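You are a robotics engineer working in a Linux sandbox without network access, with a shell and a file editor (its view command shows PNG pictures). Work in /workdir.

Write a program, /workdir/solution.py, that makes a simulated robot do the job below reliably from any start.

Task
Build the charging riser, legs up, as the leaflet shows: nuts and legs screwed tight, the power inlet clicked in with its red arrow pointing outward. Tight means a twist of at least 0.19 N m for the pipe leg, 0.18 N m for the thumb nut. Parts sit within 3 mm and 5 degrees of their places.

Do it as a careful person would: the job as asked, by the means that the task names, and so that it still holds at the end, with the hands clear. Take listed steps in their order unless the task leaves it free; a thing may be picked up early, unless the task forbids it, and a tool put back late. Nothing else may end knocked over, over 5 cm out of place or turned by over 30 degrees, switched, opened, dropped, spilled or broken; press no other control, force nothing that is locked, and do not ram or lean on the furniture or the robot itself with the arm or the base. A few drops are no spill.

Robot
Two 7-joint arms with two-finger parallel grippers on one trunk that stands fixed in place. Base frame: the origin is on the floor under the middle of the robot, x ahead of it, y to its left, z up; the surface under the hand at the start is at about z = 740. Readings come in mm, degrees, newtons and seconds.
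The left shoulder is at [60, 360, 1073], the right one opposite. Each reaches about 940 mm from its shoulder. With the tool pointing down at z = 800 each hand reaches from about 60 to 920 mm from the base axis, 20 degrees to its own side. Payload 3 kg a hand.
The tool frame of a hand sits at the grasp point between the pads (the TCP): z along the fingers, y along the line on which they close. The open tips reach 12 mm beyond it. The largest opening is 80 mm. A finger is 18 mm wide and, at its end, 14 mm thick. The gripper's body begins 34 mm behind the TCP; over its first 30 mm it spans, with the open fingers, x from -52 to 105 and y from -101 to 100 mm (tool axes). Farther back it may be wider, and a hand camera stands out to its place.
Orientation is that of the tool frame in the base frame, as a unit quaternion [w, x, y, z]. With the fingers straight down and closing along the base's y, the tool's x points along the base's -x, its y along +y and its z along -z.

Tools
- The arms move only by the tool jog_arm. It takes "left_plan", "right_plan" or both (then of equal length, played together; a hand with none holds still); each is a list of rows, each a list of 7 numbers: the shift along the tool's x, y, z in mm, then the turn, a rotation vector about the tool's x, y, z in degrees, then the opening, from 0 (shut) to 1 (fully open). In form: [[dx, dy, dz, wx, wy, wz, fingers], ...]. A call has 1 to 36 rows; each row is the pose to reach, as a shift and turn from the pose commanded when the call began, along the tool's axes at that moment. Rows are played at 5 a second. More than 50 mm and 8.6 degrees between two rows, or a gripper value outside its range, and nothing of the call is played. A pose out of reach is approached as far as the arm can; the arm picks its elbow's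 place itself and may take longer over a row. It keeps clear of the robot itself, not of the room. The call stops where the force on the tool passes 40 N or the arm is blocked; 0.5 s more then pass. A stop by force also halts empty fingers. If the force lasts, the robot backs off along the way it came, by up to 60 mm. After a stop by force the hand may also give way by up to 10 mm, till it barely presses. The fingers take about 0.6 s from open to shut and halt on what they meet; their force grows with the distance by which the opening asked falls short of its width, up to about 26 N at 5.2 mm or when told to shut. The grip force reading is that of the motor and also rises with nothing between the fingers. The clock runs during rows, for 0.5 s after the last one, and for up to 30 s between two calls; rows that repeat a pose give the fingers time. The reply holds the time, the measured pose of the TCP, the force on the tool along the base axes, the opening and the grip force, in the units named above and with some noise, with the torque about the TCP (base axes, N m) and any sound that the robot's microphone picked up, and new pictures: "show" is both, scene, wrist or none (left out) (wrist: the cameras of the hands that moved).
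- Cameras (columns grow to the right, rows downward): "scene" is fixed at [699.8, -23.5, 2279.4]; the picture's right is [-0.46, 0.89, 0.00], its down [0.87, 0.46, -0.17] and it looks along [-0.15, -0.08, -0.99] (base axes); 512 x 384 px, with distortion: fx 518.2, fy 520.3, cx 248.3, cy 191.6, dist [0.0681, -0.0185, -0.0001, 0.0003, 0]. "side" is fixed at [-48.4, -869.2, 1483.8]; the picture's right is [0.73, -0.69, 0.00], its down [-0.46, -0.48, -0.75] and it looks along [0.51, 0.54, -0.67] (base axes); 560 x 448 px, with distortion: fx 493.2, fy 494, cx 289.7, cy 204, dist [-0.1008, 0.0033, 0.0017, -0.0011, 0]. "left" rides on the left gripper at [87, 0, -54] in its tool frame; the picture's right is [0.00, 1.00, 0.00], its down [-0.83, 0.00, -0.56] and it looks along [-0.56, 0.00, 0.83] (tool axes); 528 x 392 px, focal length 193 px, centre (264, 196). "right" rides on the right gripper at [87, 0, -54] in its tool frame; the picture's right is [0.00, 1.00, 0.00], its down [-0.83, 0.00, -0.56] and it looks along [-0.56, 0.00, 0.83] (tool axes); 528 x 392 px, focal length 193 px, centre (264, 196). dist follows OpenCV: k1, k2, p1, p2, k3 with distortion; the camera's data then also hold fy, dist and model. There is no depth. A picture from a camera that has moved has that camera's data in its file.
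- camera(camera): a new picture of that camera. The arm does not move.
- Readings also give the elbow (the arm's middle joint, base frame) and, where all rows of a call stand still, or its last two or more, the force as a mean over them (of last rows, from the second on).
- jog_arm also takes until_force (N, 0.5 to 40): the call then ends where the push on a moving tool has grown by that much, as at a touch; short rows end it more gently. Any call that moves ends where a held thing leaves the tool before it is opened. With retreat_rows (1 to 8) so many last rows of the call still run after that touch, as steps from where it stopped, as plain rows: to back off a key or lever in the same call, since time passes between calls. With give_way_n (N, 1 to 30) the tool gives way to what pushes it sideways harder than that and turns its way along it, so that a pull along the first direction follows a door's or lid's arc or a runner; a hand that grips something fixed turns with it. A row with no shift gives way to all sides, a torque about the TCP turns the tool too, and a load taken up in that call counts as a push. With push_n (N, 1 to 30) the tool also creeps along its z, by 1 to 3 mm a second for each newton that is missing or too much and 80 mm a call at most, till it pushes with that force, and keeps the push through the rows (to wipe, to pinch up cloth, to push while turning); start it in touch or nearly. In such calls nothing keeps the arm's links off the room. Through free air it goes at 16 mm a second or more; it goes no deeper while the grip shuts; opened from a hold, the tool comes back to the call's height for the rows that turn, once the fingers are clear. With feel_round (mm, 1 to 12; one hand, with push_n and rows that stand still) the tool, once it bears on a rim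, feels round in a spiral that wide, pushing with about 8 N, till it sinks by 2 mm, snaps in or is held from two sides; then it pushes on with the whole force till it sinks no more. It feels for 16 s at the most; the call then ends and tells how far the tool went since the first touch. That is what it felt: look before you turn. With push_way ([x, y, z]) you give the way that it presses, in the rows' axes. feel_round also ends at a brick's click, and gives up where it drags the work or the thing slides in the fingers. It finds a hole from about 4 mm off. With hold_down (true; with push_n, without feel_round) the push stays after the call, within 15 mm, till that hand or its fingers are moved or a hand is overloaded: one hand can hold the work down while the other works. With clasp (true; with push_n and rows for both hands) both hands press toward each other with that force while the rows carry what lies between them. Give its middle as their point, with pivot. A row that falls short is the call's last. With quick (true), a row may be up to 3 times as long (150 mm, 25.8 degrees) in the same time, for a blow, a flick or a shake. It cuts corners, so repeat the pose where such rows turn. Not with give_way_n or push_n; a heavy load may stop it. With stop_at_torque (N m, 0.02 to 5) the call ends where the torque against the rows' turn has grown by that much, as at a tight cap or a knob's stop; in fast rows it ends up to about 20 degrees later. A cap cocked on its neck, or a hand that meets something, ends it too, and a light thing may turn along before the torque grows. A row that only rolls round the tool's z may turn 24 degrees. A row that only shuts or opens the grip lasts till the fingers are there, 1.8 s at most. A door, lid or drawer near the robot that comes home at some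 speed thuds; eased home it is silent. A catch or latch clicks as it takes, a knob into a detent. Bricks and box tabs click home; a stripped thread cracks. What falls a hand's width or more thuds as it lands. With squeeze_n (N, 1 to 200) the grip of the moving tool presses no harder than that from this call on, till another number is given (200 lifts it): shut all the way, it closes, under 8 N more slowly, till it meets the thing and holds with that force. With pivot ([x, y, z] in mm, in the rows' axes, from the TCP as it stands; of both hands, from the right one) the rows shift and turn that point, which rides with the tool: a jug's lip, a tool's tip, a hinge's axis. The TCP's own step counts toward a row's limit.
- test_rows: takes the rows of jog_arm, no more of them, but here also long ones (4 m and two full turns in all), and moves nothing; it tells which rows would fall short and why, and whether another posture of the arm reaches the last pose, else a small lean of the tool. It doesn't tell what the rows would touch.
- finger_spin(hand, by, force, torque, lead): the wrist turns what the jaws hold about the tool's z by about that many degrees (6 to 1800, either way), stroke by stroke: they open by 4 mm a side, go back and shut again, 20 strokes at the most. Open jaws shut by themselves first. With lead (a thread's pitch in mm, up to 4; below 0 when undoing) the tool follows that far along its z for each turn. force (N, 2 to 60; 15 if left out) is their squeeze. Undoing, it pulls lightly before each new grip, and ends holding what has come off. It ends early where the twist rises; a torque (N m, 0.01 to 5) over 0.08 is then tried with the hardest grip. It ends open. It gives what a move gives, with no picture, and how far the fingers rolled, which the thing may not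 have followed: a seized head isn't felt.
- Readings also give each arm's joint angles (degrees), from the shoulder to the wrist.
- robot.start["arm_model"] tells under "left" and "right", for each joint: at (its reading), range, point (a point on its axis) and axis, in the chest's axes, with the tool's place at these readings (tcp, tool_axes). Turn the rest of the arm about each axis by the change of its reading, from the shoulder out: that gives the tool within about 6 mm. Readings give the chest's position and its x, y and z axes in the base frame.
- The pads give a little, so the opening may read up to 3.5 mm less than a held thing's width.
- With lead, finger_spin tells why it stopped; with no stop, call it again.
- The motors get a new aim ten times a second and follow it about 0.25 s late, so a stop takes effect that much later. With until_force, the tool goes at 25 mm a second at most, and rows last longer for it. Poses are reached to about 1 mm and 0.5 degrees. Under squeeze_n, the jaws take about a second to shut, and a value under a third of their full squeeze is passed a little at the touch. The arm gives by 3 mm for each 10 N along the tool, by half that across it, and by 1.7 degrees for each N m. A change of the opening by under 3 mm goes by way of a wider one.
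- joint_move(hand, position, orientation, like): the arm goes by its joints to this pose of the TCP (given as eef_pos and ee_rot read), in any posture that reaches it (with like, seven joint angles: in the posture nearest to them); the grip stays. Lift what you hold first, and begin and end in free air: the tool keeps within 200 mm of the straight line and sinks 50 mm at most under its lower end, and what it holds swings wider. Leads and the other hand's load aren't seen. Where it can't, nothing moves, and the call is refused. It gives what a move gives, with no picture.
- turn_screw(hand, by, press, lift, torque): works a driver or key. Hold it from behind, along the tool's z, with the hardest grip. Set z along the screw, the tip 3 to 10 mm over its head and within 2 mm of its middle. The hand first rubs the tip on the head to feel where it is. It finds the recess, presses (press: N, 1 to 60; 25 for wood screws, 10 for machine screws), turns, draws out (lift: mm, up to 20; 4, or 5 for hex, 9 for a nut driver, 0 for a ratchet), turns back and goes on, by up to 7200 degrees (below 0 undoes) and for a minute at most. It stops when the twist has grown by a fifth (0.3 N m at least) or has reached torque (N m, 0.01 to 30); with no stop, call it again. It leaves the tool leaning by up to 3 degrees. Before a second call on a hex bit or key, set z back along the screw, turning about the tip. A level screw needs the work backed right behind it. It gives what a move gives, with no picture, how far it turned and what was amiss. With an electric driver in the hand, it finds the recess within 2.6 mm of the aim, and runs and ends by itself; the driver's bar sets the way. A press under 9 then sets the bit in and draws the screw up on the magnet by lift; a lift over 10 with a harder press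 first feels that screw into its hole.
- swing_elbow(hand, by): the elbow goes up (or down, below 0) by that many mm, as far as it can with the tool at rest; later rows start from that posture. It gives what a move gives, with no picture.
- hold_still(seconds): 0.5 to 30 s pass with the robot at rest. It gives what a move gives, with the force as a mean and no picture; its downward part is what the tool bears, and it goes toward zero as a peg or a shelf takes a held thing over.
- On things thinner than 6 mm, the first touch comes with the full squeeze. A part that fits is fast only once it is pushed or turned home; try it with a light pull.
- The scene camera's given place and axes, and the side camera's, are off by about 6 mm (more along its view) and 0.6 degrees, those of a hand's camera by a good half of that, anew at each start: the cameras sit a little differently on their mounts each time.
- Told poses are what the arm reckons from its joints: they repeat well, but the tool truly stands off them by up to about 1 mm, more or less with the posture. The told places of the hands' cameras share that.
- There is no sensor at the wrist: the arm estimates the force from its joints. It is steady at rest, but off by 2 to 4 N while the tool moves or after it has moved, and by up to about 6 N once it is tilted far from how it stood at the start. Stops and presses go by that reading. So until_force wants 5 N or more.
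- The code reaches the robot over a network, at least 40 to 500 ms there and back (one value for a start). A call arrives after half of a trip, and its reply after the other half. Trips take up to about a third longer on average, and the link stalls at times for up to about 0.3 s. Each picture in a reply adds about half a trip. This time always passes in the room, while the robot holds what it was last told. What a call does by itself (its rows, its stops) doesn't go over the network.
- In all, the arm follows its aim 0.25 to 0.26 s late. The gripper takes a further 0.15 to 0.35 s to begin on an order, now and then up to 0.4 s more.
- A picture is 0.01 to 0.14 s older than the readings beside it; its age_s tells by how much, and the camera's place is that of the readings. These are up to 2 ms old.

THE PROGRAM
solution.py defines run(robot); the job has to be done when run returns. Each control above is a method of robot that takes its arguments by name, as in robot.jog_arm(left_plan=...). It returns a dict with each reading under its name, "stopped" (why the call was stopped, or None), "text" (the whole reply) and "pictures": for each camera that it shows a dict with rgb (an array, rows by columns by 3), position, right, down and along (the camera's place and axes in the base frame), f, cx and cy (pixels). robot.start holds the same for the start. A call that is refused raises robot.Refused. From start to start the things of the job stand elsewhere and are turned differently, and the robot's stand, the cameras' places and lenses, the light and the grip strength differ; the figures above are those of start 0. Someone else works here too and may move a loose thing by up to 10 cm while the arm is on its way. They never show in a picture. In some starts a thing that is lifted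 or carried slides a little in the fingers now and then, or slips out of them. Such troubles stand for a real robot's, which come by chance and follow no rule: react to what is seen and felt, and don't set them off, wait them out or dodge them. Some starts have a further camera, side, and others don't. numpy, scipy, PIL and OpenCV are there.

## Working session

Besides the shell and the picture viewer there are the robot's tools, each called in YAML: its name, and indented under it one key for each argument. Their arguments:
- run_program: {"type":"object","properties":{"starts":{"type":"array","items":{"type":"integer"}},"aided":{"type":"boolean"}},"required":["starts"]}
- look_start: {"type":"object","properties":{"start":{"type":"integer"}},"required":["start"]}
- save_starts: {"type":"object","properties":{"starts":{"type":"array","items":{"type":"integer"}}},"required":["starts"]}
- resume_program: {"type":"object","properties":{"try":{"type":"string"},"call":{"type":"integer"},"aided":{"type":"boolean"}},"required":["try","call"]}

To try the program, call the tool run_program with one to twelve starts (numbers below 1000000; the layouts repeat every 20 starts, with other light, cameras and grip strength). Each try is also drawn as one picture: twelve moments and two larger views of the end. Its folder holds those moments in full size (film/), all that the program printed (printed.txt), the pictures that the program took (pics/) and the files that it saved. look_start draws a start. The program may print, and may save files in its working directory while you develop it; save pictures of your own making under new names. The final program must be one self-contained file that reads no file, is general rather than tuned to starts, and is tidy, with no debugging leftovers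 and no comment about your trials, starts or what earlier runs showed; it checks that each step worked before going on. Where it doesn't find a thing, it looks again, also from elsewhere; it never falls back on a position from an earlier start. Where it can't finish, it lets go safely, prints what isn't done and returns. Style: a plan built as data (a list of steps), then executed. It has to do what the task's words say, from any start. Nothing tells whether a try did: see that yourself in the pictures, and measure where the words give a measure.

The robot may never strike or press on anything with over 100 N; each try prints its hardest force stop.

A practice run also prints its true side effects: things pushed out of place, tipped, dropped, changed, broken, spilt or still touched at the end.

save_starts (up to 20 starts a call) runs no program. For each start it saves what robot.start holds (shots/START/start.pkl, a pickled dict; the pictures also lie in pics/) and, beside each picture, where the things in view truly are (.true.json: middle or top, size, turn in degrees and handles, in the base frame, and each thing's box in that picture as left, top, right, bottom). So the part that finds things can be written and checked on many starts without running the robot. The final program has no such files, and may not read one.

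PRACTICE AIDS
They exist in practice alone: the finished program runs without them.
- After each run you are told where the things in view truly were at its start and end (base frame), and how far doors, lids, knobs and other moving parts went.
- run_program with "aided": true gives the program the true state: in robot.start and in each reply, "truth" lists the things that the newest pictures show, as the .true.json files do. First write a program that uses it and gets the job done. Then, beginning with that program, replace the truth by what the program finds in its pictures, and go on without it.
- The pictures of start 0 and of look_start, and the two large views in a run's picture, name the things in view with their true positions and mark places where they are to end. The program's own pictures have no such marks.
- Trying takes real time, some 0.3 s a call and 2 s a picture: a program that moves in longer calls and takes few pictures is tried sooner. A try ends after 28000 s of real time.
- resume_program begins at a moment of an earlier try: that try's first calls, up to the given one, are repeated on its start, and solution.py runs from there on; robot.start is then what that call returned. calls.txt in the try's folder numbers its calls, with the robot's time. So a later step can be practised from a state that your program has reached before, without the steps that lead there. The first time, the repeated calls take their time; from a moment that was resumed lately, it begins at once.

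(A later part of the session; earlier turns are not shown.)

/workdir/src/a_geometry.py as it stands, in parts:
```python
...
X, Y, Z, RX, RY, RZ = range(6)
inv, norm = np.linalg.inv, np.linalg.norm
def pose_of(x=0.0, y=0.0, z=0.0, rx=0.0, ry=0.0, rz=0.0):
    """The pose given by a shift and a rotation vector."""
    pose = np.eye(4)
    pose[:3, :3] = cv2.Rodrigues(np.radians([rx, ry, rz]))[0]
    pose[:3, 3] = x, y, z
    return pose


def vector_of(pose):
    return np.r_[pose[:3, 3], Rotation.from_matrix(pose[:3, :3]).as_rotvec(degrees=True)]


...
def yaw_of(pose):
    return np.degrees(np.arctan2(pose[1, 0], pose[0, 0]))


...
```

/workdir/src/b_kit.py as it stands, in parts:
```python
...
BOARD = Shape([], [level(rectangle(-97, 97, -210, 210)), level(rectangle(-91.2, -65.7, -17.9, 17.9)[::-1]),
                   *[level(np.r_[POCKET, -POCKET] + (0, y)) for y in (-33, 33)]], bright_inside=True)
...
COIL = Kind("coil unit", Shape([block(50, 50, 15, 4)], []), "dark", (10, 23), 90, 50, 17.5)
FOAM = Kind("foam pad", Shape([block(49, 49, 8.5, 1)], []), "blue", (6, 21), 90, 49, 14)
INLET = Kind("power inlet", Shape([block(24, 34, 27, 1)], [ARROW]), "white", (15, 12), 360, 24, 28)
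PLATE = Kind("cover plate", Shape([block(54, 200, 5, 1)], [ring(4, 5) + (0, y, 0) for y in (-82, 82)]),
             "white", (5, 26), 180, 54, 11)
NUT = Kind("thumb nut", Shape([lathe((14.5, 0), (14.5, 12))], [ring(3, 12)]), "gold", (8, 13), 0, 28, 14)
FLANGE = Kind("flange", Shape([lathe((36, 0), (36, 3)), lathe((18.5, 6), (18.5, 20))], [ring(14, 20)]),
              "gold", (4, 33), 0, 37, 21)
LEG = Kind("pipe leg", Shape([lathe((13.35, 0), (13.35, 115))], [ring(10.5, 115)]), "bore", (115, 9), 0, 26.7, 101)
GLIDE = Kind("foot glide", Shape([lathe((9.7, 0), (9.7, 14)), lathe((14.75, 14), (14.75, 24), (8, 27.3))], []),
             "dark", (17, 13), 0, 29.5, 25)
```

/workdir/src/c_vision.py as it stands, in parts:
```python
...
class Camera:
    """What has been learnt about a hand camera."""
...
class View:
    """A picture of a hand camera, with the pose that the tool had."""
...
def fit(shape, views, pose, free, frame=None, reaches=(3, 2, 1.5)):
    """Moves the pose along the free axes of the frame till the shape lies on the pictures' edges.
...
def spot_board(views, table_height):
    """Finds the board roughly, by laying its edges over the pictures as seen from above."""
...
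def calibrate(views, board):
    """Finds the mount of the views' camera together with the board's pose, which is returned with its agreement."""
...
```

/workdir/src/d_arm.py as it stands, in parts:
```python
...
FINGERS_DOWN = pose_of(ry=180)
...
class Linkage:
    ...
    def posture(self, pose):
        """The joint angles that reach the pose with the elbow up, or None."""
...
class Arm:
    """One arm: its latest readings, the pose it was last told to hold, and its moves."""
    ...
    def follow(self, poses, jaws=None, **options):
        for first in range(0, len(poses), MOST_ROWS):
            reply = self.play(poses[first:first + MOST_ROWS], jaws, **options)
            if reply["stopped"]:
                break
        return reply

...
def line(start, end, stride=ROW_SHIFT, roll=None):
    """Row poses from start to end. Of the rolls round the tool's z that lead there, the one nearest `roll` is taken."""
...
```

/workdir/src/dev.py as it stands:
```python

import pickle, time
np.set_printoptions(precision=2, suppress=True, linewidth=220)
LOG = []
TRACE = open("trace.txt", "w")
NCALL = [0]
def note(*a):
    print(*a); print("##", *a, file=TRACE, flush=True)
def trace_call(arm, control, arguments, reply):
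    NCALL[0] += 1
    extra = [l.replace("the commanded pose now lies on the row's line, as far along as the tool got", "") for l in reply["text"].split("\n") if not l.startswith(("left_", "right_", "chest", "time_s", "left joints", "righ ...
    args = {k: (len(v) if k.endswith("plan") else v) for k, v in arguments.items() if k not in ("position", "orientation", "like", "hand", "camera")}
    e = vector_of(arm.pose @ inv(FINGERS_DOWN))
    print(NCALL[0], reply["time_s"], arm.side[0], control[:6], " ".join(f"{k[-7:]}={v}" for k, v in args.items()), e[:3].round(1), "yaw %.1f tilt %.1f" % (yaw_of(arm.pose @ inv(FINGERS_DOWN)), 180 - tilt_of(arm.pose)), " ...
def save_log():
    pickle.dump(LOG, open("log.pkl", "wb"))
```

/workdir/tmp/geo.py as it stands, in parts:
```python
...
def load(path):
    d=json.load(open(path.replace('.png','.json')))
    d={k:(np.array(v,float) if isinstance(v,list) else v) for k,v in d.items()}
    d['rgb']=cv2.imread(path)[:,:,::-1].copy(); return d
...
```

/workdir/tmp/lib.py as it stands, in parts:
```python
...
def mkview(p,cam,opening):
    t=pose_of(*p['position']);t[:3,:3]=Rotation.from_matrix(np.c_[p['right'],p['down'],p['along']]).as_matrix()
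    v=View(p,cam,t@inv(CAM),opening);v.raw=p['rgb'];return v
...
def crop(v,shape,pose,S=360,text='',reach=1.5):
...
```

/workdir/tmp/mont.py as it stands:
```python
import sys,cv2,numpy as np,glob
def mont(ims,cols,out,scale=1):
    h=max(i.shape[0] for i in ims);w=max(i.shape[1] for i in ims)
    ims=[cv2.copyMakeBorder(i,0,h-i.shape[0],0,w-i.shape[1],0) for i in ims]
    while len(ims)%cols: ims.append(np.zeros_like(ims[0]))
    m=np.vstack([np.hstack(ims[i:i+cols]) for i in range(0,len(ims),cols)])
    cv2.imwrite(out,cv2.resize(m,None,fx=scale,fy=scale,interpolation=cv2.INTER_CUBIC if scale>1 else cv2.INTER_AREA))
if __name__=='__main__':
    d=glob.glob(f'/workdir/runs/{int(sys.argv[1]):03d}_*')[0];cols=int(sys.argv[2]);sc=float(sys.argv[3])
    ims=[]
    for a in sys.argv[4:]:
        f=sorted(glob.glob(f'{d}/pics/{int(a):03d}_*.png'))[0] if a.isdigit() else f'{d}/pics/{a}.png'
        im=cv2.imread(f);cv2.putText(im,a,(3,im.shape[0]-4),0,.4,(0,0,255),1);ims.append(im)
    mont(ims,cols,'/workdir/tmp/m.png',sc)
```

```bash
cd /workdir/tmp && cat cal0.py | grep -n "def fix" -A6; cat > t2.py <<'E'
from lib import *
cams={'right':Camera(pose_of(0.19,-1.82,1.91,0.205,-0.171,-0.207)),'left':Camera(pose_of(2.73,-0.03,0.99,-0.259,0.105,0.25))}
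log=pickle.load(open('../runs/003_start0/log.pkl','rb'));B={}
for side,idx in (('right',range(13)),('left',range(18,27))):
    cams[side]=Camera()
    vs=[mkview(log[i][1]['pictures'][side],cams[side],80) for i in idx]
    t=time.time();B[side],a=calibrate(vs,pose_of(528,-132,770,rz=-6));print(vector_of(B[side]),a,vector_of(cams[side].mount),time.time()-t)
V={}
for r in (4,5,7):
    for i,(side,tag,p,o) in enumerate(pickle.load(open(f'../runs/00{r}_start0/log.pkl','rb'))):
        V[r,i]=mkview(p,cams[side],o);V[r,i].side=side
cases=[(COIL,4,0,0),(COIL,4,4,0),(FOAM,4,8,0),(FOAM,4,12,0),(INLET,4,16,0),(PLATE,4,20,12),(NUT,5,0,0),(FLANGE,7,0,0),(LEG,7,4,20),(GLIDE,7,9,0)]
if __name__=='__main__':
  ims=[]
  for kind,r,i,dz in cases:
    g=V[r,i+1];z=B[g.side][2,3]-30+dz
    p0=pose_of(*g.tool[:2,3],z,rz=yaw_of(g.tool)+90)
    ps=[fit(kind.shape,[V[r,i]],p0@pose_of(rz=t),[X,Y]+[RZ]*bool(kind.symmetry),reaches=(5,3,2,1.5)) for t in (0,180)]
    p,a=max(ps,key=lambda x:x[1])
    print(kind.name,end=' ')
    for j in (0,1):
        q,a=fit(kind.shape,[V[r,i+j]],p,[X,Y]+[RZ]*bool(kind.symmetry))
        q2,a2=fit(kind.shape,[V[r,i+j]],q,[X,Y,Z]+[RZ]*bool(kind.symmetry))
        print((inv(g.tool)@q)[:3,3],'%.2f dz %.1f'%(a,q2[2,3]-z),end=' | ')
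        ims.append(crop(V[r,i+j],kind.shape,q,text=kind.name))
    print()
  mont(ims,5,'m.png')
E
python t2.py
```

```text
6:def fix(p,m):
7-    R=Rc(p).T; R2=R@Rot.from_rotvec(np.radians(m[3:6])).as_matrix()
8-    return dict(p,position=p['position']+R@m[:3],right=R2[:,0],down=R2[:,1],along=R2[:,2])
9-pics=[r['pictures'][n] for n,r in log]
10-a=np.radians(-7.3);ex=np.array([np.cos(a),np.sin(a),0]);ey=np.array([-ex[1],ex[0],0]);C=np.array([540,-133,0.])
11-def calib(idx):
12-    m=np.zeros(6);z=768.
[ 526.14 -132.4   770.64    0.      0.     -6.04] 0.9920464316423044 [ 0.16 -1.81  1.89  0.21 -0.16 -0.21] 0.2598686218261719
[ 526.37 -131.66  769.53    0.      0.     -5.94] 0.9841269841269841 [ 2.7  -0.03  1.03 -0.25  0.11  0.24] 0.2048168182373047
coil unit [ 1.39  0.27 17.25] 0.86 dz 6.6 | [ 1.58  0.07 17.25] 0.00 dz 0.1 | 
coil unit [ 0.85 -0.18 17.66] 0.96 dz 1.1 | [ 1.19  0.01 17.66] 0.32 dz -0.5 | 
foam pad [ 0.94  0.02 14.44] 1.00 dz 2.7 | [ 1.23  0.05 14.44] 0.88 dz 1.2 | 
foam pad [ 0.5  -0.   13.72] 1.00 dz 1.6 | [ 0.26  0.02 13.72] 0.91 dz 1.6 | 
power inlet [-0.53 -0.23 28.36] 0.85 dz 2.8 | [-1.09 -0.4  28.35] 0.74 dz 1.2 | 
cover plate [-0.69  0.15 10.89] 0.90 dz -0.5 | [-0.39  0.05 10.89] 0.65 dz -0.6 | 
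thumb nut [-3.02 -2.62 13.59] 0.76 dz -5.1 | [-1.4  -3.08 13.59] 0.38 dz -2.4 | 
flange [-1.33 -0.7  20.34] 0.66 dz -7.1 | [-0.92 -0.25 20.34] 0.48 dz 1.2 | 
pipe leg [ -0.13  -0.1  100.64] 0.83 dz -1.8 | [  1.32  -0.15 100.64] 0.64 dz -2.0 | 
foot glide [-0.21 -0.75 25.08] 0.99 dz 1.6 | [-0.82 -0.31 25.08] 0.92 dz 1.9 | 
```

View /workdir/tmp/m.png

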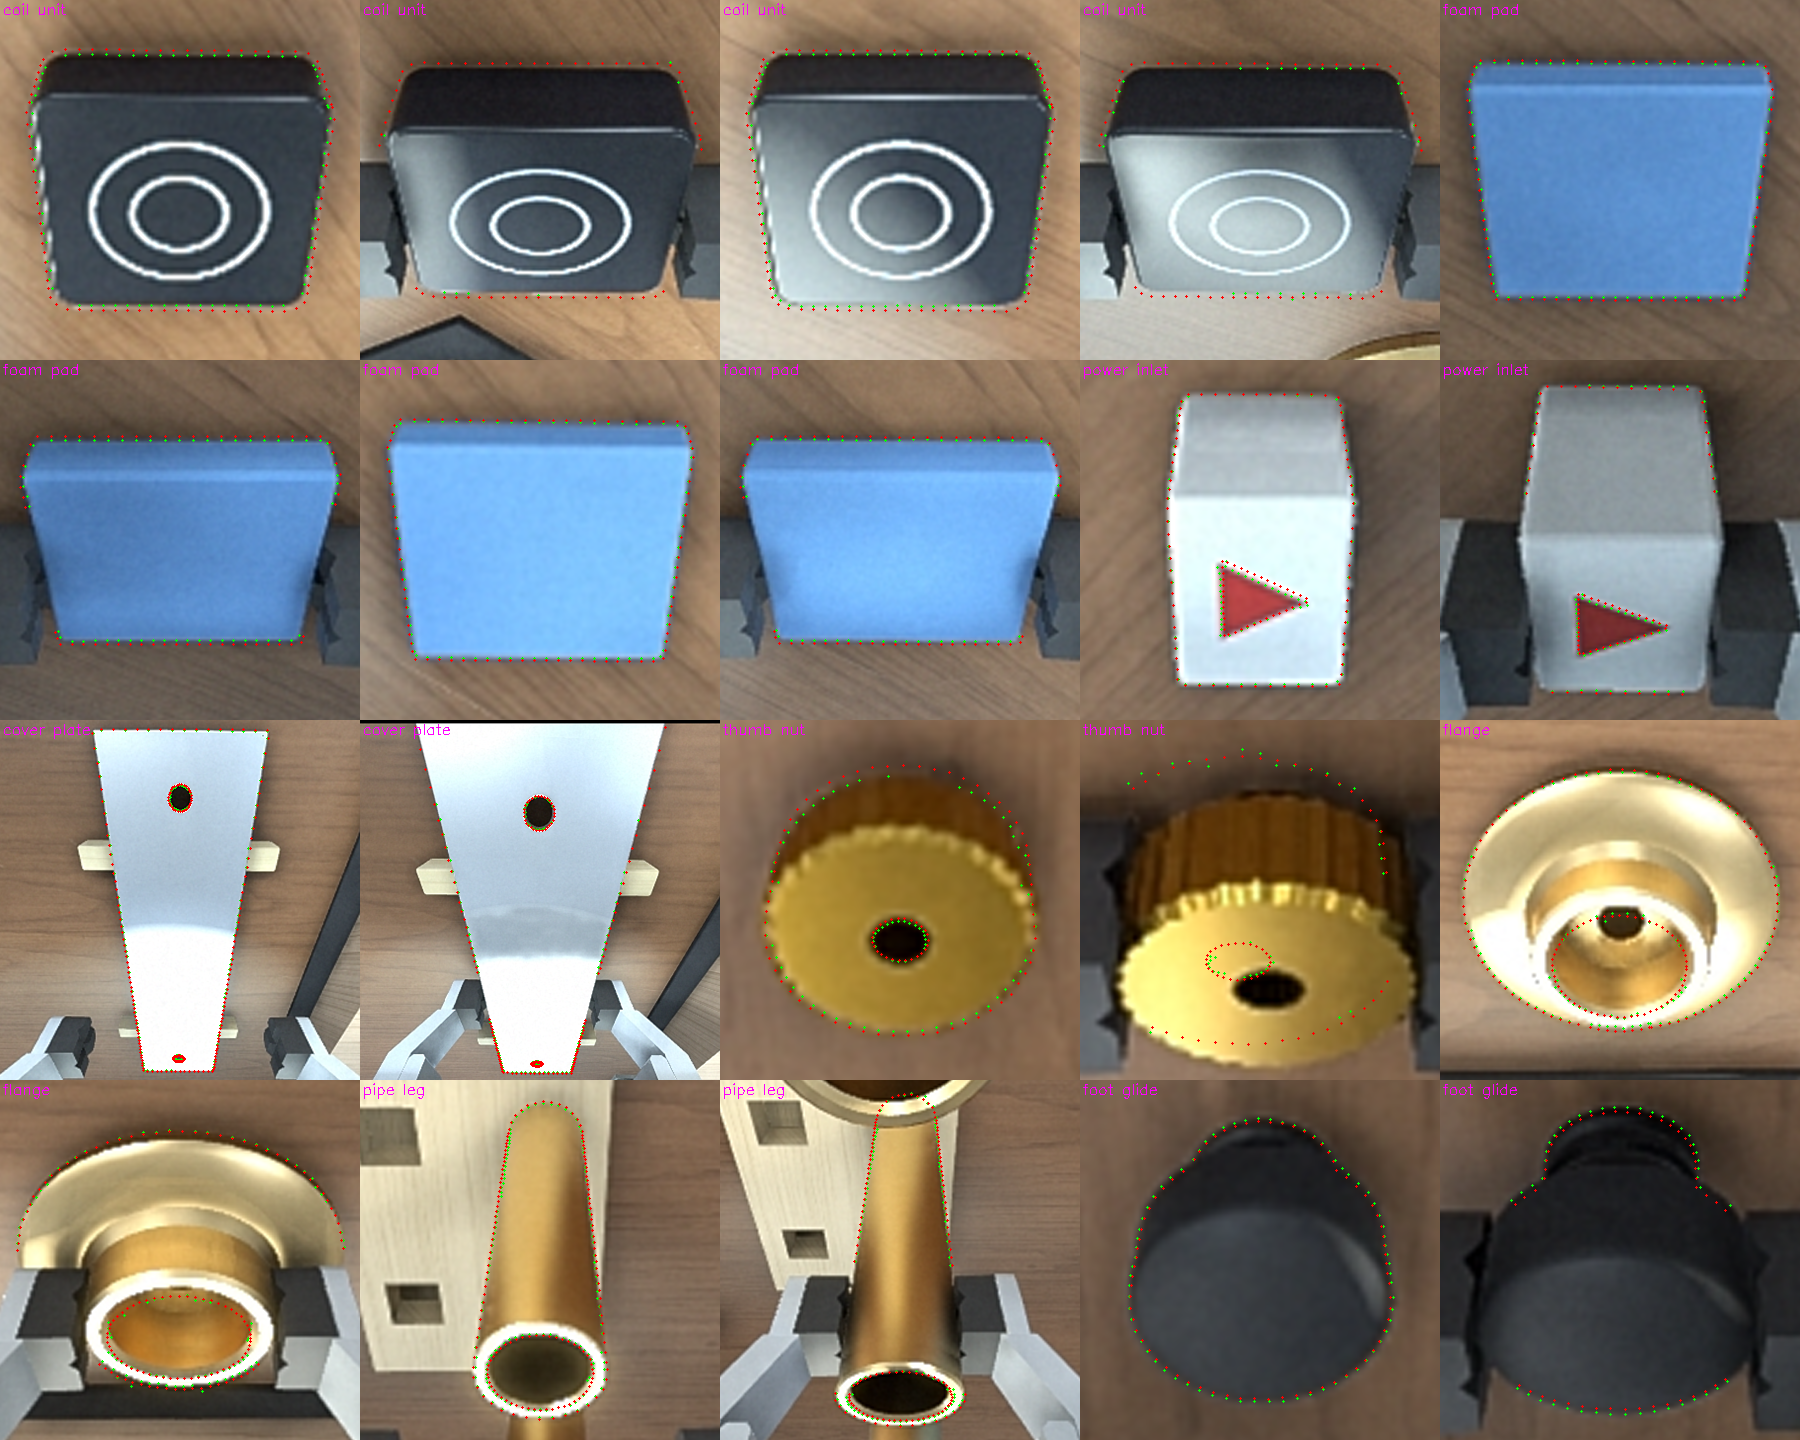

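```bash
cd /workdir && cat > src/exp4.py <<'E'

def go(A,P,jaws=None):
    q=A.linkage.posture(P)
    if q is None: note('no ik');return False
    ps=line(A.aim,P,roll=(q[6]-A.joints[6])*A.linkage.roll_sign)
    A.follow(ps+ps[-1:],jaws);return True
def shot(A,tag):
    p=A.robot.camera(camera=A.side)['pictures'][A.side];LOG.append((A.side,tag,p,A.opening,A.pose,A.aim))
def run(robot):
  L,R=Arm(robot,'left'),Arm(robot,'right')
  try:
    _,B=spot_board([View(robot.start['pictures'][A.side],Camera(),A.pose,80) for A in (L,R)],740)
    note(vector_of(B))
    for A in (L,R): LOG.append((A.side,'start',robot.start['pictures'][A.side],80,A.pose,A.aim))
    go(R,pose_of(380,-580,1050)@FINGERS_DOWN)
    for A,s in ((L,1),(R,-1)):
      for x,y,h,yaw,rx,ry in ((-30,40,170,0,0,0),(-30,60,100,-90,0,25),(-30,60,110,-170,0,0),(-30,60,110,-60,-25,0)):
        if go(A,B@pose_of(x,y*s,h,rx*s,-ry)@pose_of(rz=yaw*s)@FINGERS_DOWN): shot(A,'cal')
      for x,y in ((-120,140),(110,270),(130,480),(-100,450)):
        if go(A,B@pose_of(x,y*s,220)@FINGERS_DOWN): shot(A,'survey')
      if s>0: go(A,pose_of(380,s*580,1050)@FINGERS_DOWN)
  finally: save_log()
E
cat src/a_geometry.py src/dev.py src/b_kit.py src/c_vision.py src/d_arm.py src/exp4.py > solution.py
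```

```text
(no output)
```

run_program:
  starts: [22,24,27,30,34,35,37,39]
  aided: true

```text
start 22: the program ran to its end; ended at 52 s after 34 calls; force stops 0; side effects: none; picture: runs/008_start22/film.png
truly, at the start (base frame, mm): leg flange middle [388.0, 227.0, 750.0], turned -100.0 degrees; foot glide middle [407.0, 305.0, 754.0], turned -30.0 degrees; leg flange middle [362.0, 108.0, 750.0], turned -95.0 degrees; foot glide middle [609.0, 498.0, 754.0], turned -24.0 degrees; leg flange middle [346.0, -60.0, 750.0], turned -105.0 degrees; foot glide middle [817.0, 395.0, 754.0], turned 36.0 degrees; leg flange middle [394.0, -391.0, 750.0], turned 173.0 degrees; foot glide middle [566.0, 283.0, 754.0], turned -151.0 degrees; charging coil unit middle [515.0, -525.0, 747.0], turned 0.0 degrees; foam pad middle [699.0, -362.0, 744.0], turned 74.0 degrees; charging coil unit middle [343.0, -255.0, 747.0], turned 1.0 degrees; foam pad middle [573.0, -404.0, 744.0], turned -135.0 degrees; cover plate middle [510.0, -285.0, 754.0], turned -6.0 degrees; pipe leg middle [429.0, 428.0, 817.0], turned -96.0 degrees; pipe leg middle [506.0, 419.0, 817.0], turned -96.0 degrees; pipe leg middle [584.0, 411.0, 817.0], turned -96.0 degrees
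truly, at the end (base frame, mm): leg flange middle [388.0, 227.0, 750.0], turned -100.0 degrees; foot glide middle [407.0, 305.0, 754.0], turned -30.0 degrees; leg flange middle [362.0, 108.0, 750.0], turned -95.0 degrees; foot glide middle [609.0, 498.0, 754.0], turned -24.0 degrees; leg flange middle [346.0, -60.0, 750.0], turned -105.0 degrees; foot glide middle [817.0, 395.0, 754.0], turned 36.0 degrees; leg flange middle [394.0, -391.0, 750.0], turned 173.0 degrees; foot glide middle [566.0, 283.0, 754.0], turned -151.0 degrees; charging coil unit middle [515.0, -525.0, 747.0], turned 0.0 degrees; foam pad middle [699.0, -362.0, 744.0], turned 74.0 degrees; charging coil unit middle [343.0, -255.0, 747.0], turned 1.0 degrees; foam pad middle [573.0, -404.0, 744.0], turned -135.0 degrees; cover plate middle [510.0, -285.0, 754.0], turned -6.0 degrees; pipe leg middle [429.0, 428.0, 817.0], turned -96.0 degrees; pipe leg middle [506.0, 419.0, 817.0], turned -96.0 degrees; pipe leg middle [584.0, 411.0, 817.0], turned -96.0 degrees
[524.  20. 770.   0.   0.  -6.]

start 24: the program ran to its end; ended at 50 s after 34 calls; force stops 0; side effects: none; picture: runs/008_start24/film.png
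truly, at the start (base frame, mm): leg flange middle [423.0, 135.0, 750.0], turned -96.0 degrees; foot glide middle [401.0, 208.0, 754.0], turned -77.0 degrees; leg flange middle [420.0, 40.0, 750.0], turned -88.0 degrees; foot glide middle [864.0, 289.0, 754.0], turned -58.0 degrees; leg flange middle [396.0, -81.0, 750.0], turned -163.0 degrees; foot glide middle [591.0, 262.0, 754.0], turned -16.0 degrees; leg flange middle [387.0, -228.0, 750.0], turned -39.0 degrees; foot glide middle [504.0, 430.0, 754.0], turned 110.0 degrees; charging coil unit middle [384.0, -355.0, 747.0], turned -149.0 degrees; foam pad middle [451.0, -443.0, 744.0], turned -14.0 degrees; charging coil unit middle [550.0, -444.0, 747.0], turned 87.0 degrees; foam pad middle [732.0, -391.0, 744.0], turned -131.0 degrees; cover plate middle [560.0, -335.0, 754.0], turned -6.0 degrees; pipe leg middle [479.0, 378.0, 817.0], turned -96.0 degrees; pipe leg middle [556.0, 369.0, 817.0], turned -96.0 degrees; pipe leg middle [634.0, 361.0, 817.0], turned -96.0 degrees
truly, at the end (base frame, mm): leg flange middle [423.0, 135.0, 750.0], turned -96.0 degrees; foot glide middle [401.0, 208.0, 754.0], turned -77.0 degrees; leg flange middle [420.0, 40.0, 750.0], turned -88.0 degrees; foot glide middle [864.0, 289.0, 754.0], turned -58.0 degrees; leg flange middle [396.0, -81.0, 750.0], turned -163.0 degrees; foot glide middle [591.0, 262.0, 754.0], turned -16.0 degrees; leg flange middle [387.0, -228.0, 750.0], turned -39.0 degrees; foot glide middle [504.0, 430.0, 754.0], turned 110.0 degrees; charging coil unit middle [384.0, -355.0, 747.0], turned -149.0 degrees; foam pad middle [451.0, -443.0, 744.0], turned -14.0 degrees; charging coil unit middle [550.0, -444.0, 747.0], turned 87.0 degrees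; foam pad middle [732.0, -391.0, 744.0], turned -131.0 degrees; cover plate middle [560.0, -335.0, 754.0], turned -6.0 degrees; pipe leg middle [479.0, 378.0, 817.0], turned -96.0 degrees; pipe leg middle [556.0, 369.0, 817.0], turned -96.0 degrees; pipe leg middle [634.0, 361.0, 817.0], turned -96.0 degrees
[580. -36. 770.   0.   0.  -6.]

start 27: the program ran to its end; ended at 47 s after 34 calls; force stops 0; side effects: none; picture: runs/008_start27/film.png
truly, at the start (base frame, mm): leg flange middle [378.0, 161.0, 750.0], turned 0.0 degrees; foot glide middle [646.0, 121.0, 754.0], turned 157.0 degrees; leg flange middle [363.0, -28.0, 750.0], turned -102.0 degrees; foot glide middle [534.0, 364.0, 754.0], turned 139.0 degrees; leg flange middle [332.0, -161.0, 750.0], turned 25.0 degrees; foot glide middle [579.0, 203.0, 759.0], turned -98.0 degrees; leg flange middle [317.0, -296.0, 750.0], turned -164.0 degrees; foot glide middle [831.0, 207.0, 754.0], turned -157.0 degrees; charging coil unit middle [354.0, -412.0, 747.0], turned -117.0 degrees; foam pad middle [726.0, -486.0, 744.0], turned 18.0 degrees; charging coil unit middle [359.0, -646.0, 747.0], turned -110.0 degrees; foam pad middle [491.0, -601.0, 744.0], turned 152.0 degrees; cover plate middle [510.0, -435.0, 754.0], turned -6.0 degrees; pipe leg middle [429.0, 278.0, 817.0], turned -96.0 degrees; pipe leg middle [506.0, 270.0, 817.0], turned -96.0 degrees; pipe leg middle [584.0, 262.0, 817.0], turned -96.0 degrees
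truly, at the end (base frame, mm): leg flange middle [378.0, 161.0, 750.0], turned 0.0 degrees; foot glide middle [646.0, 121.0, 754.0], turned 157.0 degrees; leg flange middle [363.0, -28.0, 750.0], turned -102.0 degrees; foot glide middle [534.0, 364.0, 754.0], turned 139.0 degrees; leg flange middle [332.0, -161.0, 750.0], turned 25.0 degrees; foot glide middle [579.0, 203.0, 759.0], turned -98.0 degrees; leg flange middle [317.0, -296.0, 750.0], turned -164.0 degrees; foot glide middle [831.0, 207.0, 754.0], turned -157.0 degrees; charging coil unit middle [354.0, -412.0, 747.0], turned -117.0 degrees; foam pad middle [726.0, -486.0, 744.0], turned 18.0 degrees; charging coil unit middle [359.0, -646.0, 747.0], turned -110.0 degrees; foam pad middle [491.0, -601.0, 744.0], turned 152.0 degrees; cover plate middle [510.0, -435.0, 754.0], turned -6.0 degrees; pipe leg middle [429.0, 278.0, 817.0], turned -96.0 degrees; pipe leg middle [506.0, 270.0, 817.0], turned -96.0 degrees; pipe leg middle [584.0, 262.0, 817.0], turned -96.0 degrees
[ 524. -132.  770.    0.    0.   -6.]

start 30: the program ran to its end; ended at 48 s after 34 calls; force stops 0; side effects: none; picture: runs/008_start30/film.png
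truly, at the start (base frame, mm): leg flange middle [488.0, 232.0, 750.0], turned -102.0 degrees; foot glide middle [774.0, 527.0, 754.0], turned 98.0 degrees; leg flange middle [471.0, 113.0, 750.0], turned -95.0 degrees; foot glide middle [647.0, 301.0, 754.0], turned -132.0 degrees; leg flange middle [462.0, -13.0, 750.0], turned -99.0 degrees; foot glide middle [882.0, 264.0, 754.0], turned 172.0 degrees; leg flange middle [453.0, -129.0, 750.0], turned -96.0 degrees; foot glide middle [497.0, 529.0, 754.0], turned 113.0 degrees; charging coil unit middle [622.0, -412.0, 747.0], turned -108.0 degrees; foam pad middle [446.0, -224.0, 744.0], turned -99.0 degrees; charging coil unit middle [531.0, -422.0, 747.0], turned 3.0 degrees; foam pad middle [442.0, -359.0, 744.0], turned -141.0 degrees; cover plate middle [610.0, -285.0, 754.0], turned -6.0 degrees; pipe leg middle [528.0, 428.0, 817.0], turned -96.0 degrees; pipe leg middle [606.0, 420.0, 817.0], turned -96.0 degrees; pipe leg middle [684.0, 412.0, 817.0], turned -96.0 degrees
truly, at the end (base frame, mm): leg flange middle [488.0, 232.0, 750.0], turned -102.0 degrees; foot glide middle [774.0, 527.0, 754.0], turned 98.0 degrees; leg flange middle [471.0, 113.0, 750.0], turned -95.0 degrees; foot glide middle [647.0, 301.0, 754.0], turned -132.0 degrees; leg flange middle [462.0, -13.0, 750.0], turned -99.0 degrees; foot glide middle [882.0, 264.0, 754.0], turned 172.0 degrees; leg flange middle [453.0, -129.0, 750.0], turned -96.0 degrees; foot glide middle [497.0, 529.0, 754.0], turned 113.0 degrees; charging coil unit middle [622.0, -412.0, 747.0], turned -108.0 degrees; foam pad middle [446.0, -224.0, 744.0], turned -99.0 degrees; charging coil unit middle [531.0, -422.0, 747.0], turned 3.0 degrees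; foam pad middle [442.0, -359.0, 744.0], turned -141.0 degrees; cover plate middle [610.0, -285.0, 754.0], turned -6.0 degrees; pipe leg middle [528.0, 428.0, 817.0], turned -96.0 degrees; pipe leg middle [606.0, 420.0, 817.0], turned -96.0 degrees; pipe leg middle [684.0, 412.0, 817.0], turned -96.0 degrees
[624.  16. 770.   0.   0.  -6.]

start 34: the program ran to its end; ended at 66 s after 34 calls; force stops 0; side effects: none; picture: runs/008_start34/film.png
truly, at the start (base frame, mm): leg flange middle [394.0, 30.0, 750.0], turned 129.0 degrees; foot glide middle [616.0, 237.0, 754.0], turned 8.0 degrees; leg flange middle [453.0, 258.0, 750.0], turned -141.0 degrees; foot glide middle [718.0, 226.0, 754.0], turned 53.0 degrees; leg flange middle [393.0, -84.0, 750.0], turned -161.0 degrees; foot glide middle [789.0, 198.0, 754.0], turned -65.0 degrees; leg flange middle [381.0, -209.0, 750.0], turned -113.0 degrees; foot glide middle [887.0, 355.0, 754.0], turned -17.0 degrees; charging coil unit middle [412.0, -311.0, 747.0], turned -166.0 degrees; foam pad middle [478.0, -424.0, 744.0], turned 84.0 degrees; charging coil unit middle [363.0, -438.0, 747.0], turned -132.0 degrees; foam pad middle [674.0, -491.0, 744.0], turned 61.0 degrees; cover plate middle [560.0, -335.0, 754.0], turned -6.0 degrees; pipe leg middle [478.0, 378.0, 817.0], turned -96.0 degrees; pipe leg middle [556.0, 370.0, 817.0], turned -96.0 degrees; pipe leg middle [634.0, 362.0, 817.0], turned -96.0 degrees
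truly, at the end (base frame, mm): leg flange middle [394.0, 30.0, 750.0], turned 129.0 degrees; foot glide middle [616.0, 237.0, 754.0], turned 8.0 degrees; leg flange middle [453.0, 258.0, 750.0], turned -141.0 degrees; foot glide middle [718.0, 226.0, 754.0], turned 53.0 degrees; leg flange middle [393.0, -84.0, 750.0], turned -161.0 degrees; foot glide middle [789.0, 198.0, 754.0], turned -65.0 degrees; leg flange middle [381.0, -209.0, 750.0], turned -113.0 degrees; foot glide middle [887.0, 355.0, 754.0], turned -17.0 degrees; charging coil unit middle [412.0, -311.0, 747.0], turned -166.0 degrees; foam pad middle [478.0, -424.0, 744.0], turned 84.0 degrees; charging coil unit middle [363.0, -438.0, 747.0], turned -132.0 degrees; foam pad middle [674.0, -491.0, 744.0], turned 61.0 degrees; cover plate middle [560.0, -335.0, 754.0], turned -6.0 degrees; pipe leg middle [478.0, 378.0, 817.0], turned -96.0 degrees; pipe leg middle [556.0, 370.0, 817.0], turned -96.0 degrees; pipe leg middle [634.0, 362.0, 817.0], turned -96.0 degrees
[576. -32. 770.   0.   0.  -6.]

start 35: the program ran to its end; ended at 48 s after 34 calls; force stops 0; side effects: none; picture: runs/008_start35/film.png
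truly, at the start (base frame, mm): leg flange middle [370.0, 160.0, 750.0], turned -101.0 degrees; foot glide middle [643.0, 416.0, 754.0], turned -139.0 degrees; leg flange middle [376.0, 39.0, 750.0], turned -96.0 degrees; foot glide middle [765.0, 205.0, 754.0], turned -33.0 degrees; leg flange middle [325.0, -76.0, 750.0], turned -2.0 degrees; foot glide middle [744.0, 407.0, 754.0], turned -6.0 degrees; leg flange middle [315.0, -260.0, 750.0], turned -81.0 degrees; foot glide middle [380.0, 243.0, 754.0], turned -178.0 degrees; charging coil unit middle [459.0, -482.0, 747.0], turned -28.0 degrees; foam pad middle [630.0, -327.0, 744.0], turned 25.0 degrees; charging coil unit middle [323.0, -446.0, 747.0], turned -31.0 degrees; foam pad middle [563.0, -480.0, 744.0], turned -133.0 degrees; cover plate middle [510.0, -335.0, 754.0], turned -6.0 degrees; pipe leg middle [428.0, 378.0, 817.0], turned -96.0 degrees; pipe leg middle [506.0, 370.0, 817.0], turned -96.0 degrees; pipe leg middle [584.0, 362.0, 817.0], turned -96.0 degrees
truly, at the end (base frame, mm): leg flange middle [370.0, 160.0, 750.0], turned -101.0 degrees; foot glide middle [643.0, 416.0, 754.0], turned -139.0 degrees; leg flange middle [376.0, 39.0, 750.0], turned -96.0 degrees; foot glide middle [765.0, 205.0, 754.0], turned -33.0 degrees; leg flange middle [325.0, -76.0, 750.0], turned -2.0 degrees; foot glide middle [744.0, 407.0, 754.0], turned -6.0 degrees; leg flange middle [315.0, -260.0, 750.0], turned -81.0 degrees; foot glide middle [380.0, 243.0, 754.0], turned -178.0 degrees; charging coil unit middle [459.0, -482.0, 747.0], turned -28.0 degrees; foam pad middle [630.0, -327.0, 744.0], turned 25.0 degrees; charging coil unit middle [323.0, -446.0, 747.0], turned -31.0 degrees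; foam pad middle [563.0, -480.0, 744.0], turned -133.0 degrees; cover plate middle [510.0, -335.0, 754.0], turned -6.0 degrees; pipe leg middle [428.0, 378.0, 817.0], turned -96.0 degrees; pipe leg middle [506.0, 370.0, 817.0], turned -96.0 degrees; pipe leg middle [584.0, 362.0, 817.0], turned -96.0 degrees
[528. -36. 770.   0.   0.  -6.]

start 37: the program ran to its end; ended at 49 s after 34 calls; force stops 0; side effects: none; picture: runs/008_start37/film.png
truly, at the start (base frame, mm): leg flange middle [489.0, 239.0, 750.0], turned -100.0 degrees; foot glide middle [628.0, 584.0, 754.0], turned -110.0 degrees; leg flange middle [467.0, 118.0, 750.0], turned -96.0 degrees; foot glide middle [837.0, 197.0, 754.0], turned -68.0 degrees; leg flange middle [430.0, -42.0, 750.0], turned -102.0 degrees; foot glide middle [918.0, 292.0, 754.0], turned -95.0 degrees; leg flange middle [447.0, -154.0, 750.0], turned -112.0 degrees; foot glide middle [782.0, 490.0, 754.0], turned 75.0 degrees; charging coil unit middle [457.0, -315.0, 747.0], turned 92.0 degrees; foam pad middle [760.0, -465.0, 744.0], turned -170.0 degrees; charging coil unit middle [424.0, -471.0, 747.0], turned 26.0 degrees; foam pad middle [631.0, -366.0, 744.0], turned -149.0 degrees; cover plate middle [610.0, -285.0, 754.0], turned -6.0 degrees; pipe leg middle [528.0, 428.0, 817.0], turned -96.0 degrees; pipe leg middle [606.0, 420.0, 817.0], turned -96.0 degrees; pipe leg middle [684.0, 412.0, 817.0], turned -96.0 degrees
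truly, at the end (base frame, mm): leg flange middle [489.0, 239.0, 750.0], turned -100.0 degrees; foot glide middle [628.0, 584.0, 754.0], turned -110.0 degrees; leg flange middle [467.0, 118.0, 750.0], turned -96.0 degrees; foot glide middle [837.0, 197.0, 754.0], turned -68.0 degrees; leg flange middle [430.0, -42.0, 750.0], turned -102.0 degrees; foot glide middle [918.0, 292.0, 754.0], turned -95.0 degrees; leg flange middle [447.0, -154.0, 750.0], turned -112.0 degrees; foot glide middle [782.0, 490.0, 754.0], turned 75.0 degrees; charging coil unit middle [457.0, -315.0, 747.0], turned 92.0 degrees; foam pad middle [760.0, -465.0, 744.0], turned -170.0 degrees; charging coil unit middle [424.0, -471.0, 747.0], turned 26.0 degrees; foam pad middle [631.0, -366.0, 744.0], turned -149.0 degrees; cover plate middle [610.0, -285.0, 754.0], turned -6.0 degrees; pipe leg middle [528.0, 428.0, 817.0], turned -96.0 degrees; pipe leg middle [606.0, 420.0, 817.0], turned -96.0 degrees; pipe leg middle [684.0, 412.0, 817.0], turned -96.0 degrees
[624.  16. 770.   0.   0.  -6.]

start 39: the program ran to its end; ended at 48 s after 34 calls; force stops 0; side effects: none; picture: runs/008_start39/film.png
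truly, at the start (base frame, mm): leg flange middle [486.0, 37.0, 750.0], turned -101.0 degrees; foot glide middle [856.0, 199.0, 754.0], turned -155.0 degrees; leg flange middle [468.0, -66.0, 750.0], turned -102.0 degrees; foot glide middle [538.0, 139.0, 754.0], turned 99.0 degrees; leg flange middle [447.0, -211.0, 750.0], turned -103.0 degrees; foot glide middle [624.0, 137.0, 754.0], turned 120.0 degrees; leg flange middle [428.0, -382.0, 750.0], turned 49.0 degrees; foot glide middle [853.0, 311.0, 754.0], turned -140.0 degrees; charging coil unit middle [803.0, -393.0, 747.0], turned -97.0 degrees; foam pad middle [404.0, -573.0, 744.0], turned 110.0 degrees; charging coil unit middle [532.0, -554.0, 747.0], turned -2.0 degrees; foam pad middle [651.0, -622.0, 744.0], turned 30.0 degrees; cover plate middle [610.0, -435.0, 754.0], turned -6.0 degrees; pipe leg middle [529.0, 278.0, 817.0], turned -96.0 degrees; pipe leg middle [606.0, 270.0, 817.0], turned -96.0 degrees; pipe leg middle [684.0, 262.0, 817.0], turned -96.0 degrees
truly, at the end (base frame, mm): leg flange middle [486.0, 37.0, 750.0], turned -101.0 degrees; foot glide middle [856.0, 199.0, 754.0], turned -155.0 degrees; leg flange middle [468.0, -66.0, 750.0], turned -102.0 degrees; foot glide middle [538.0, 139.0, 754.0], turned 99.0 degrees; leg flange middle [447.0, -211.0, 750.0], turned -103.0 degrees; foot glide middle [624.0, 137.0, 754.0], turned 120.0 degrees; leg flange middle [428.0, -382.0, 750.0], turned 49.0 degrees; foot glide middle [853.0, 311.0, 754.0], turned -140.0 degrees; charging coil unit middle [803.0, -393.0, 747.0], turned -97.0 degrees; foam pad middle [404.0, -573.0, 744.0], turned 110.0 degrees; charging coil unit middle [532.0, -554.0, 747.0], turned -2.0 degrees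; foam pad middle [651.0, -622.0, 744.0], turned 30.0 degrees; cover plate middle [610.0, -435.0, 754.0], turned -6.0 degrees; pipe leg middle [529.0, 278.0, 817.0], turned -96.0 degrees; pipe leg middle [606.0, 270.0, 817.0], turned -96.0 degrees; pipe leg middle [684.0, 262.0, 817.0], turned -96.0 degrees
[ 628. -132.  770.    0.    0.   -6.]
```

```bash
cd /workdir; ls -ld --time-style=full-iso runs/*
```

```text
drwxr-xr-x 4 agent agent 4096 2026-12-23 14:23:20.822192506 +0000 runs/002_start0
drwxr-xr-x 4 agent agent 4096 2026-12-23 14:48:18.074255658 +0000 runs/003_start0
drwxr-xr-x 4 agent agent 4096 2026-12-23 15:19:03.122333479 +0000 runs/004_start0
drwxr-xr-x 4 agent agent 4096 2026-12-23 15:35:26.490374956 +0000 runs/005_start0
drwxr-xr-x 4 agent agent 4096 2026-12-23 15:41:37.994390625 +0000 runs/006_start0
drwxr-xr-x 4 agent agent 4096 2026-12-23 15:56:26.766428112 +0000 runs/007_start0
drwxr-xr-x 4 agent agent 4096 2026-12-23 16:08:47.666459362 +0000 runs/008_start22
drwxr-xr-x 4 agent agent 4096 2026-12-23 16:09:16.358460572 +0000 runs/008_start24
drwxr-xr-x 4 agent agent 4096 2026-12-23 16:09:13.078460434 +0000 runs/008_start27
drwxr-xr-x 4 agent agent 4096 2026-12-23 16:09:14.386460489 +0000 runs/008_start30
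drwxr-xr-x 4 agent agent 4096 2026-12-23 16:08:59.258459851 +0000 runs/008_start34
drwxr-xr-x 4 agent agent 4096 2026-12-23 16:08:47.334459348 +0000 runs/008_start35
drwxr-xr-x 4 agent agent 4096 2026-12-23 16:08:47.858459370 +0000 runs/008_start37
drwxr-xr-x 4 agent agent 4096 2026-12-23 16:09:14.250460483 +0000 runs/008_start39
```

```bash
cd /workdir/tmp && cat > t3.py <<'E'
from lib import *
def load8(s,verbose=False):
    log=pickle.load(open(f'../runs/008_start{s}/log.pkl','rb'))
    _,B0=spot_board([mkview(l[2],Camera(),80) for l in log if l[1]=='start'],740);out={}
    for side in ('left','right'):
        cam=Camera();L=[l for l in log if l[0]==side];V=[mkview(l[2],cam,80) for l in L]
        cal=[v for v,l in zip(V,L) if l[1]=='cal']
        B,a=calibrate(cal,B0)
        if verbose:
            print(s,side,vector_of(B)[[0,1,2,5]],'%.2f'%a,vector_of(cam.mount),np.array([norm((fit(BOARD,[v],B,[X,Y,Z,RZ])[0]-B)[:3,3]) for v in cal]))
            D=np.array([np.r_[(l[4]-v.tool)[:3,3],vector_of(l[4]@inv(v.tool))[3:]] for v,l in zip(V,L)]);print('     ',D.mean(0),D.std(0))
        out[side]=(B,[v for v,l in zip(V,L) if l[1]=='survey'],cal,V[0])
    return out
S=(22,24,27,30,34,35,37,39)
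if __name__=='__main__':
    ims=[]
    for s in S:
        o=load8(s,True)
        if s in (22,34): ims+=[np.ascontiguousarray(v.raw[:,:,::-1]) for side in o for v in o[side][1]]
    mont(ims,4,'m.png',.85)
E
python t3.py
```

```text
22 left [528.    18.15 769.78  -5.78] 0.99 [ 1.82  1.5  -0.88  0.06  0.2  -0.31] [0.11 0.17 0.14 0.17]
      [-0.8  -0.09  0.43 -0.01 -0.   -0.04] [0.34 0.22 0.24 0.03 0.04 0.03]
22 right [525.47  18.71 769.93  -6.1 ] 0.99 [ 1.34 -0.85  8.    0.06 -0.38  0.21] [0.58 0.14 0.09 0.25]
      [ 0.89 -0.2  -0.1  -0.06 -0.05 -0.03] [0.28 0.24 0.32 0.03 0.04 0.05]
24 left [577.48 -32.58 770.56  -6.02] 0.99 [ 0.93 -0.6  -3.29  0.3   0.18  0.34] [0.06 0.15 0.16 0.48]
      [-0.91  0.41  0.43  0.07  0.   -0.03] [0.16 0.22 0.34 0.03 0.05 0.05]
24 right [575.41 -31.41 770.1   -5.83] 0.99 [ 0.73  3.11 -4.32 -0.24 -0.14 -0.23] [0.23 0.19 0.14 0.26]
      [ 0.79 -0.54  0.11  0.03  0.   -0.03] [0.15 0.23 0.1  0.05 0.05 0.05]
27 left [ 526.49 -131.98  769.19   -6.14] 0.99 [-0.12 -2.51  3.23  0.16 -0.09  0.36] [0.3  0.1  0.07 0.38]
      [-0.47  0.54  0.15 -0.04  0.02  0.04] [0.28 0.27 0.21 0.04 0.05 0.05]
27 right [ 526.14 -130.96  770.85   -6.2 ] 0.99 [ 1.55  1.13 -4.05  0.12 -0.27 -0.  ] [0.17 0.33 0.08 0.13]
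      [ 0.16 -0.68 -0.05 -0.08  0.02  0.01] [0.3  0.19 0.13 0.03 0.04 0.04]
30 left [627.15  17.34 770.42  -6.08] 0.99 [-0.92  1.28  1.95  0.13  0.35 -0.1 ] [0.2  0.23 0.32 0.26]
      [-0.85  0.53  0.26  0.    0.11  0.  ] [0.23 0.18 0.1  0.05 0.04 0.04]
30 right [625.91  19.   770.57  -6.01] 0.99 [-0.65  1.47  3.57 -0.12  0.    0.19] [0.15 0.06 0.2  0.23]
      [ 0.57 -0.91 -0.06 -0.01  0.09 -0.07] [0.16 0.19 0.21 0.05 0.05 0.03]
34 left [576.2  -31.21 769.99  -6.12] 0.99 [-3.26 -1.92  2.67 -0.35 -0.12  0.31] [0.15 0.04 0.05 0.11]
      [-0.15 -0.47  0.07  0.01  0.05 -0.02] [0.23 0.24 0.16 0.04 0.07 0.05]
34 right [576.55 -32.34 770.67  -6.05] 0.99 [ 3.2   0.47 -1.99  0.02 -0.23  0.23] [0.17 0.09 0.06 0.14]
      [-0.08  0.52 -0.21 -0.01  0.04 -0.05] [0.27 0.2  0.25 0.04 0.05 0.06]
35 left [527.45 -31.28 770.21  -6.04] 0.99 [ 5.44 -1.38 -4.79 -0.28 -0.22  0.  ] [0.12 0.42 0.14 0.27]
      [-0.49 -0.55  0.31  0.02  0.08  0.08] [0.2  0.14 0.09 0.02 0.05 0.06]
35 right [526.41 -32.59 770.11  -6.01] 0.99 [-0.55  2.41 -5.89 -0.31 -0.31 -0.23] [0.06 0.28 0.17 0.27]
      [ 0.34  0.77 -0.09 -0.03  0.09  0.08] [0.29 0.19 0.08 0.06 0.05 0.06]
37 left [626.38  17.25 769.96  -5.91] 0.99 [-0.12 -0.15 -0.79 -0.05 -0.   -0.25] [0.19 0.19 0.31 0.25]
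      [-0.44  0.74  0.42  0.04 -0.07 -0.02] [0.2  0.23 0.21 0.03 0.06 0.04]
37 right [625.53  19.49 770.38  -5.73] 0.99 [-0.92 -0.49 -9.09 -0.12 -0.09 -0.04] [0.19 0.3  0.03 0.14]
      [-0.07 -1.16  0.85 -0.02 -0.04 -0.02] [0.55 0.28 0.3  0.04 0.05 0.05]
39 left [ 626.2  -131.67  769.26   -6.13] 0.98 [-0.22  1.5  -7.59  0.17 -0.22  0.04] [0.23 0.42 0.07 0.14]
      [-0.46  0.49  0.21 -0.02 -0.01 -0.04] [0.22 0.06 0.19 0.03 0.03 0.04]
39 right [ 625.8  -130.57  770.83   -5.9 ] 0.99 [-1.16 -3.15 -7.14  0.15  0.38 -0.14] [0.56 0.32 0.16 0.28]
      [ 0.19 -0.83 -0.09 -0.02  0.   -0.06] [0.26 0.21 0.18 0.04 0.04 0.06]
```

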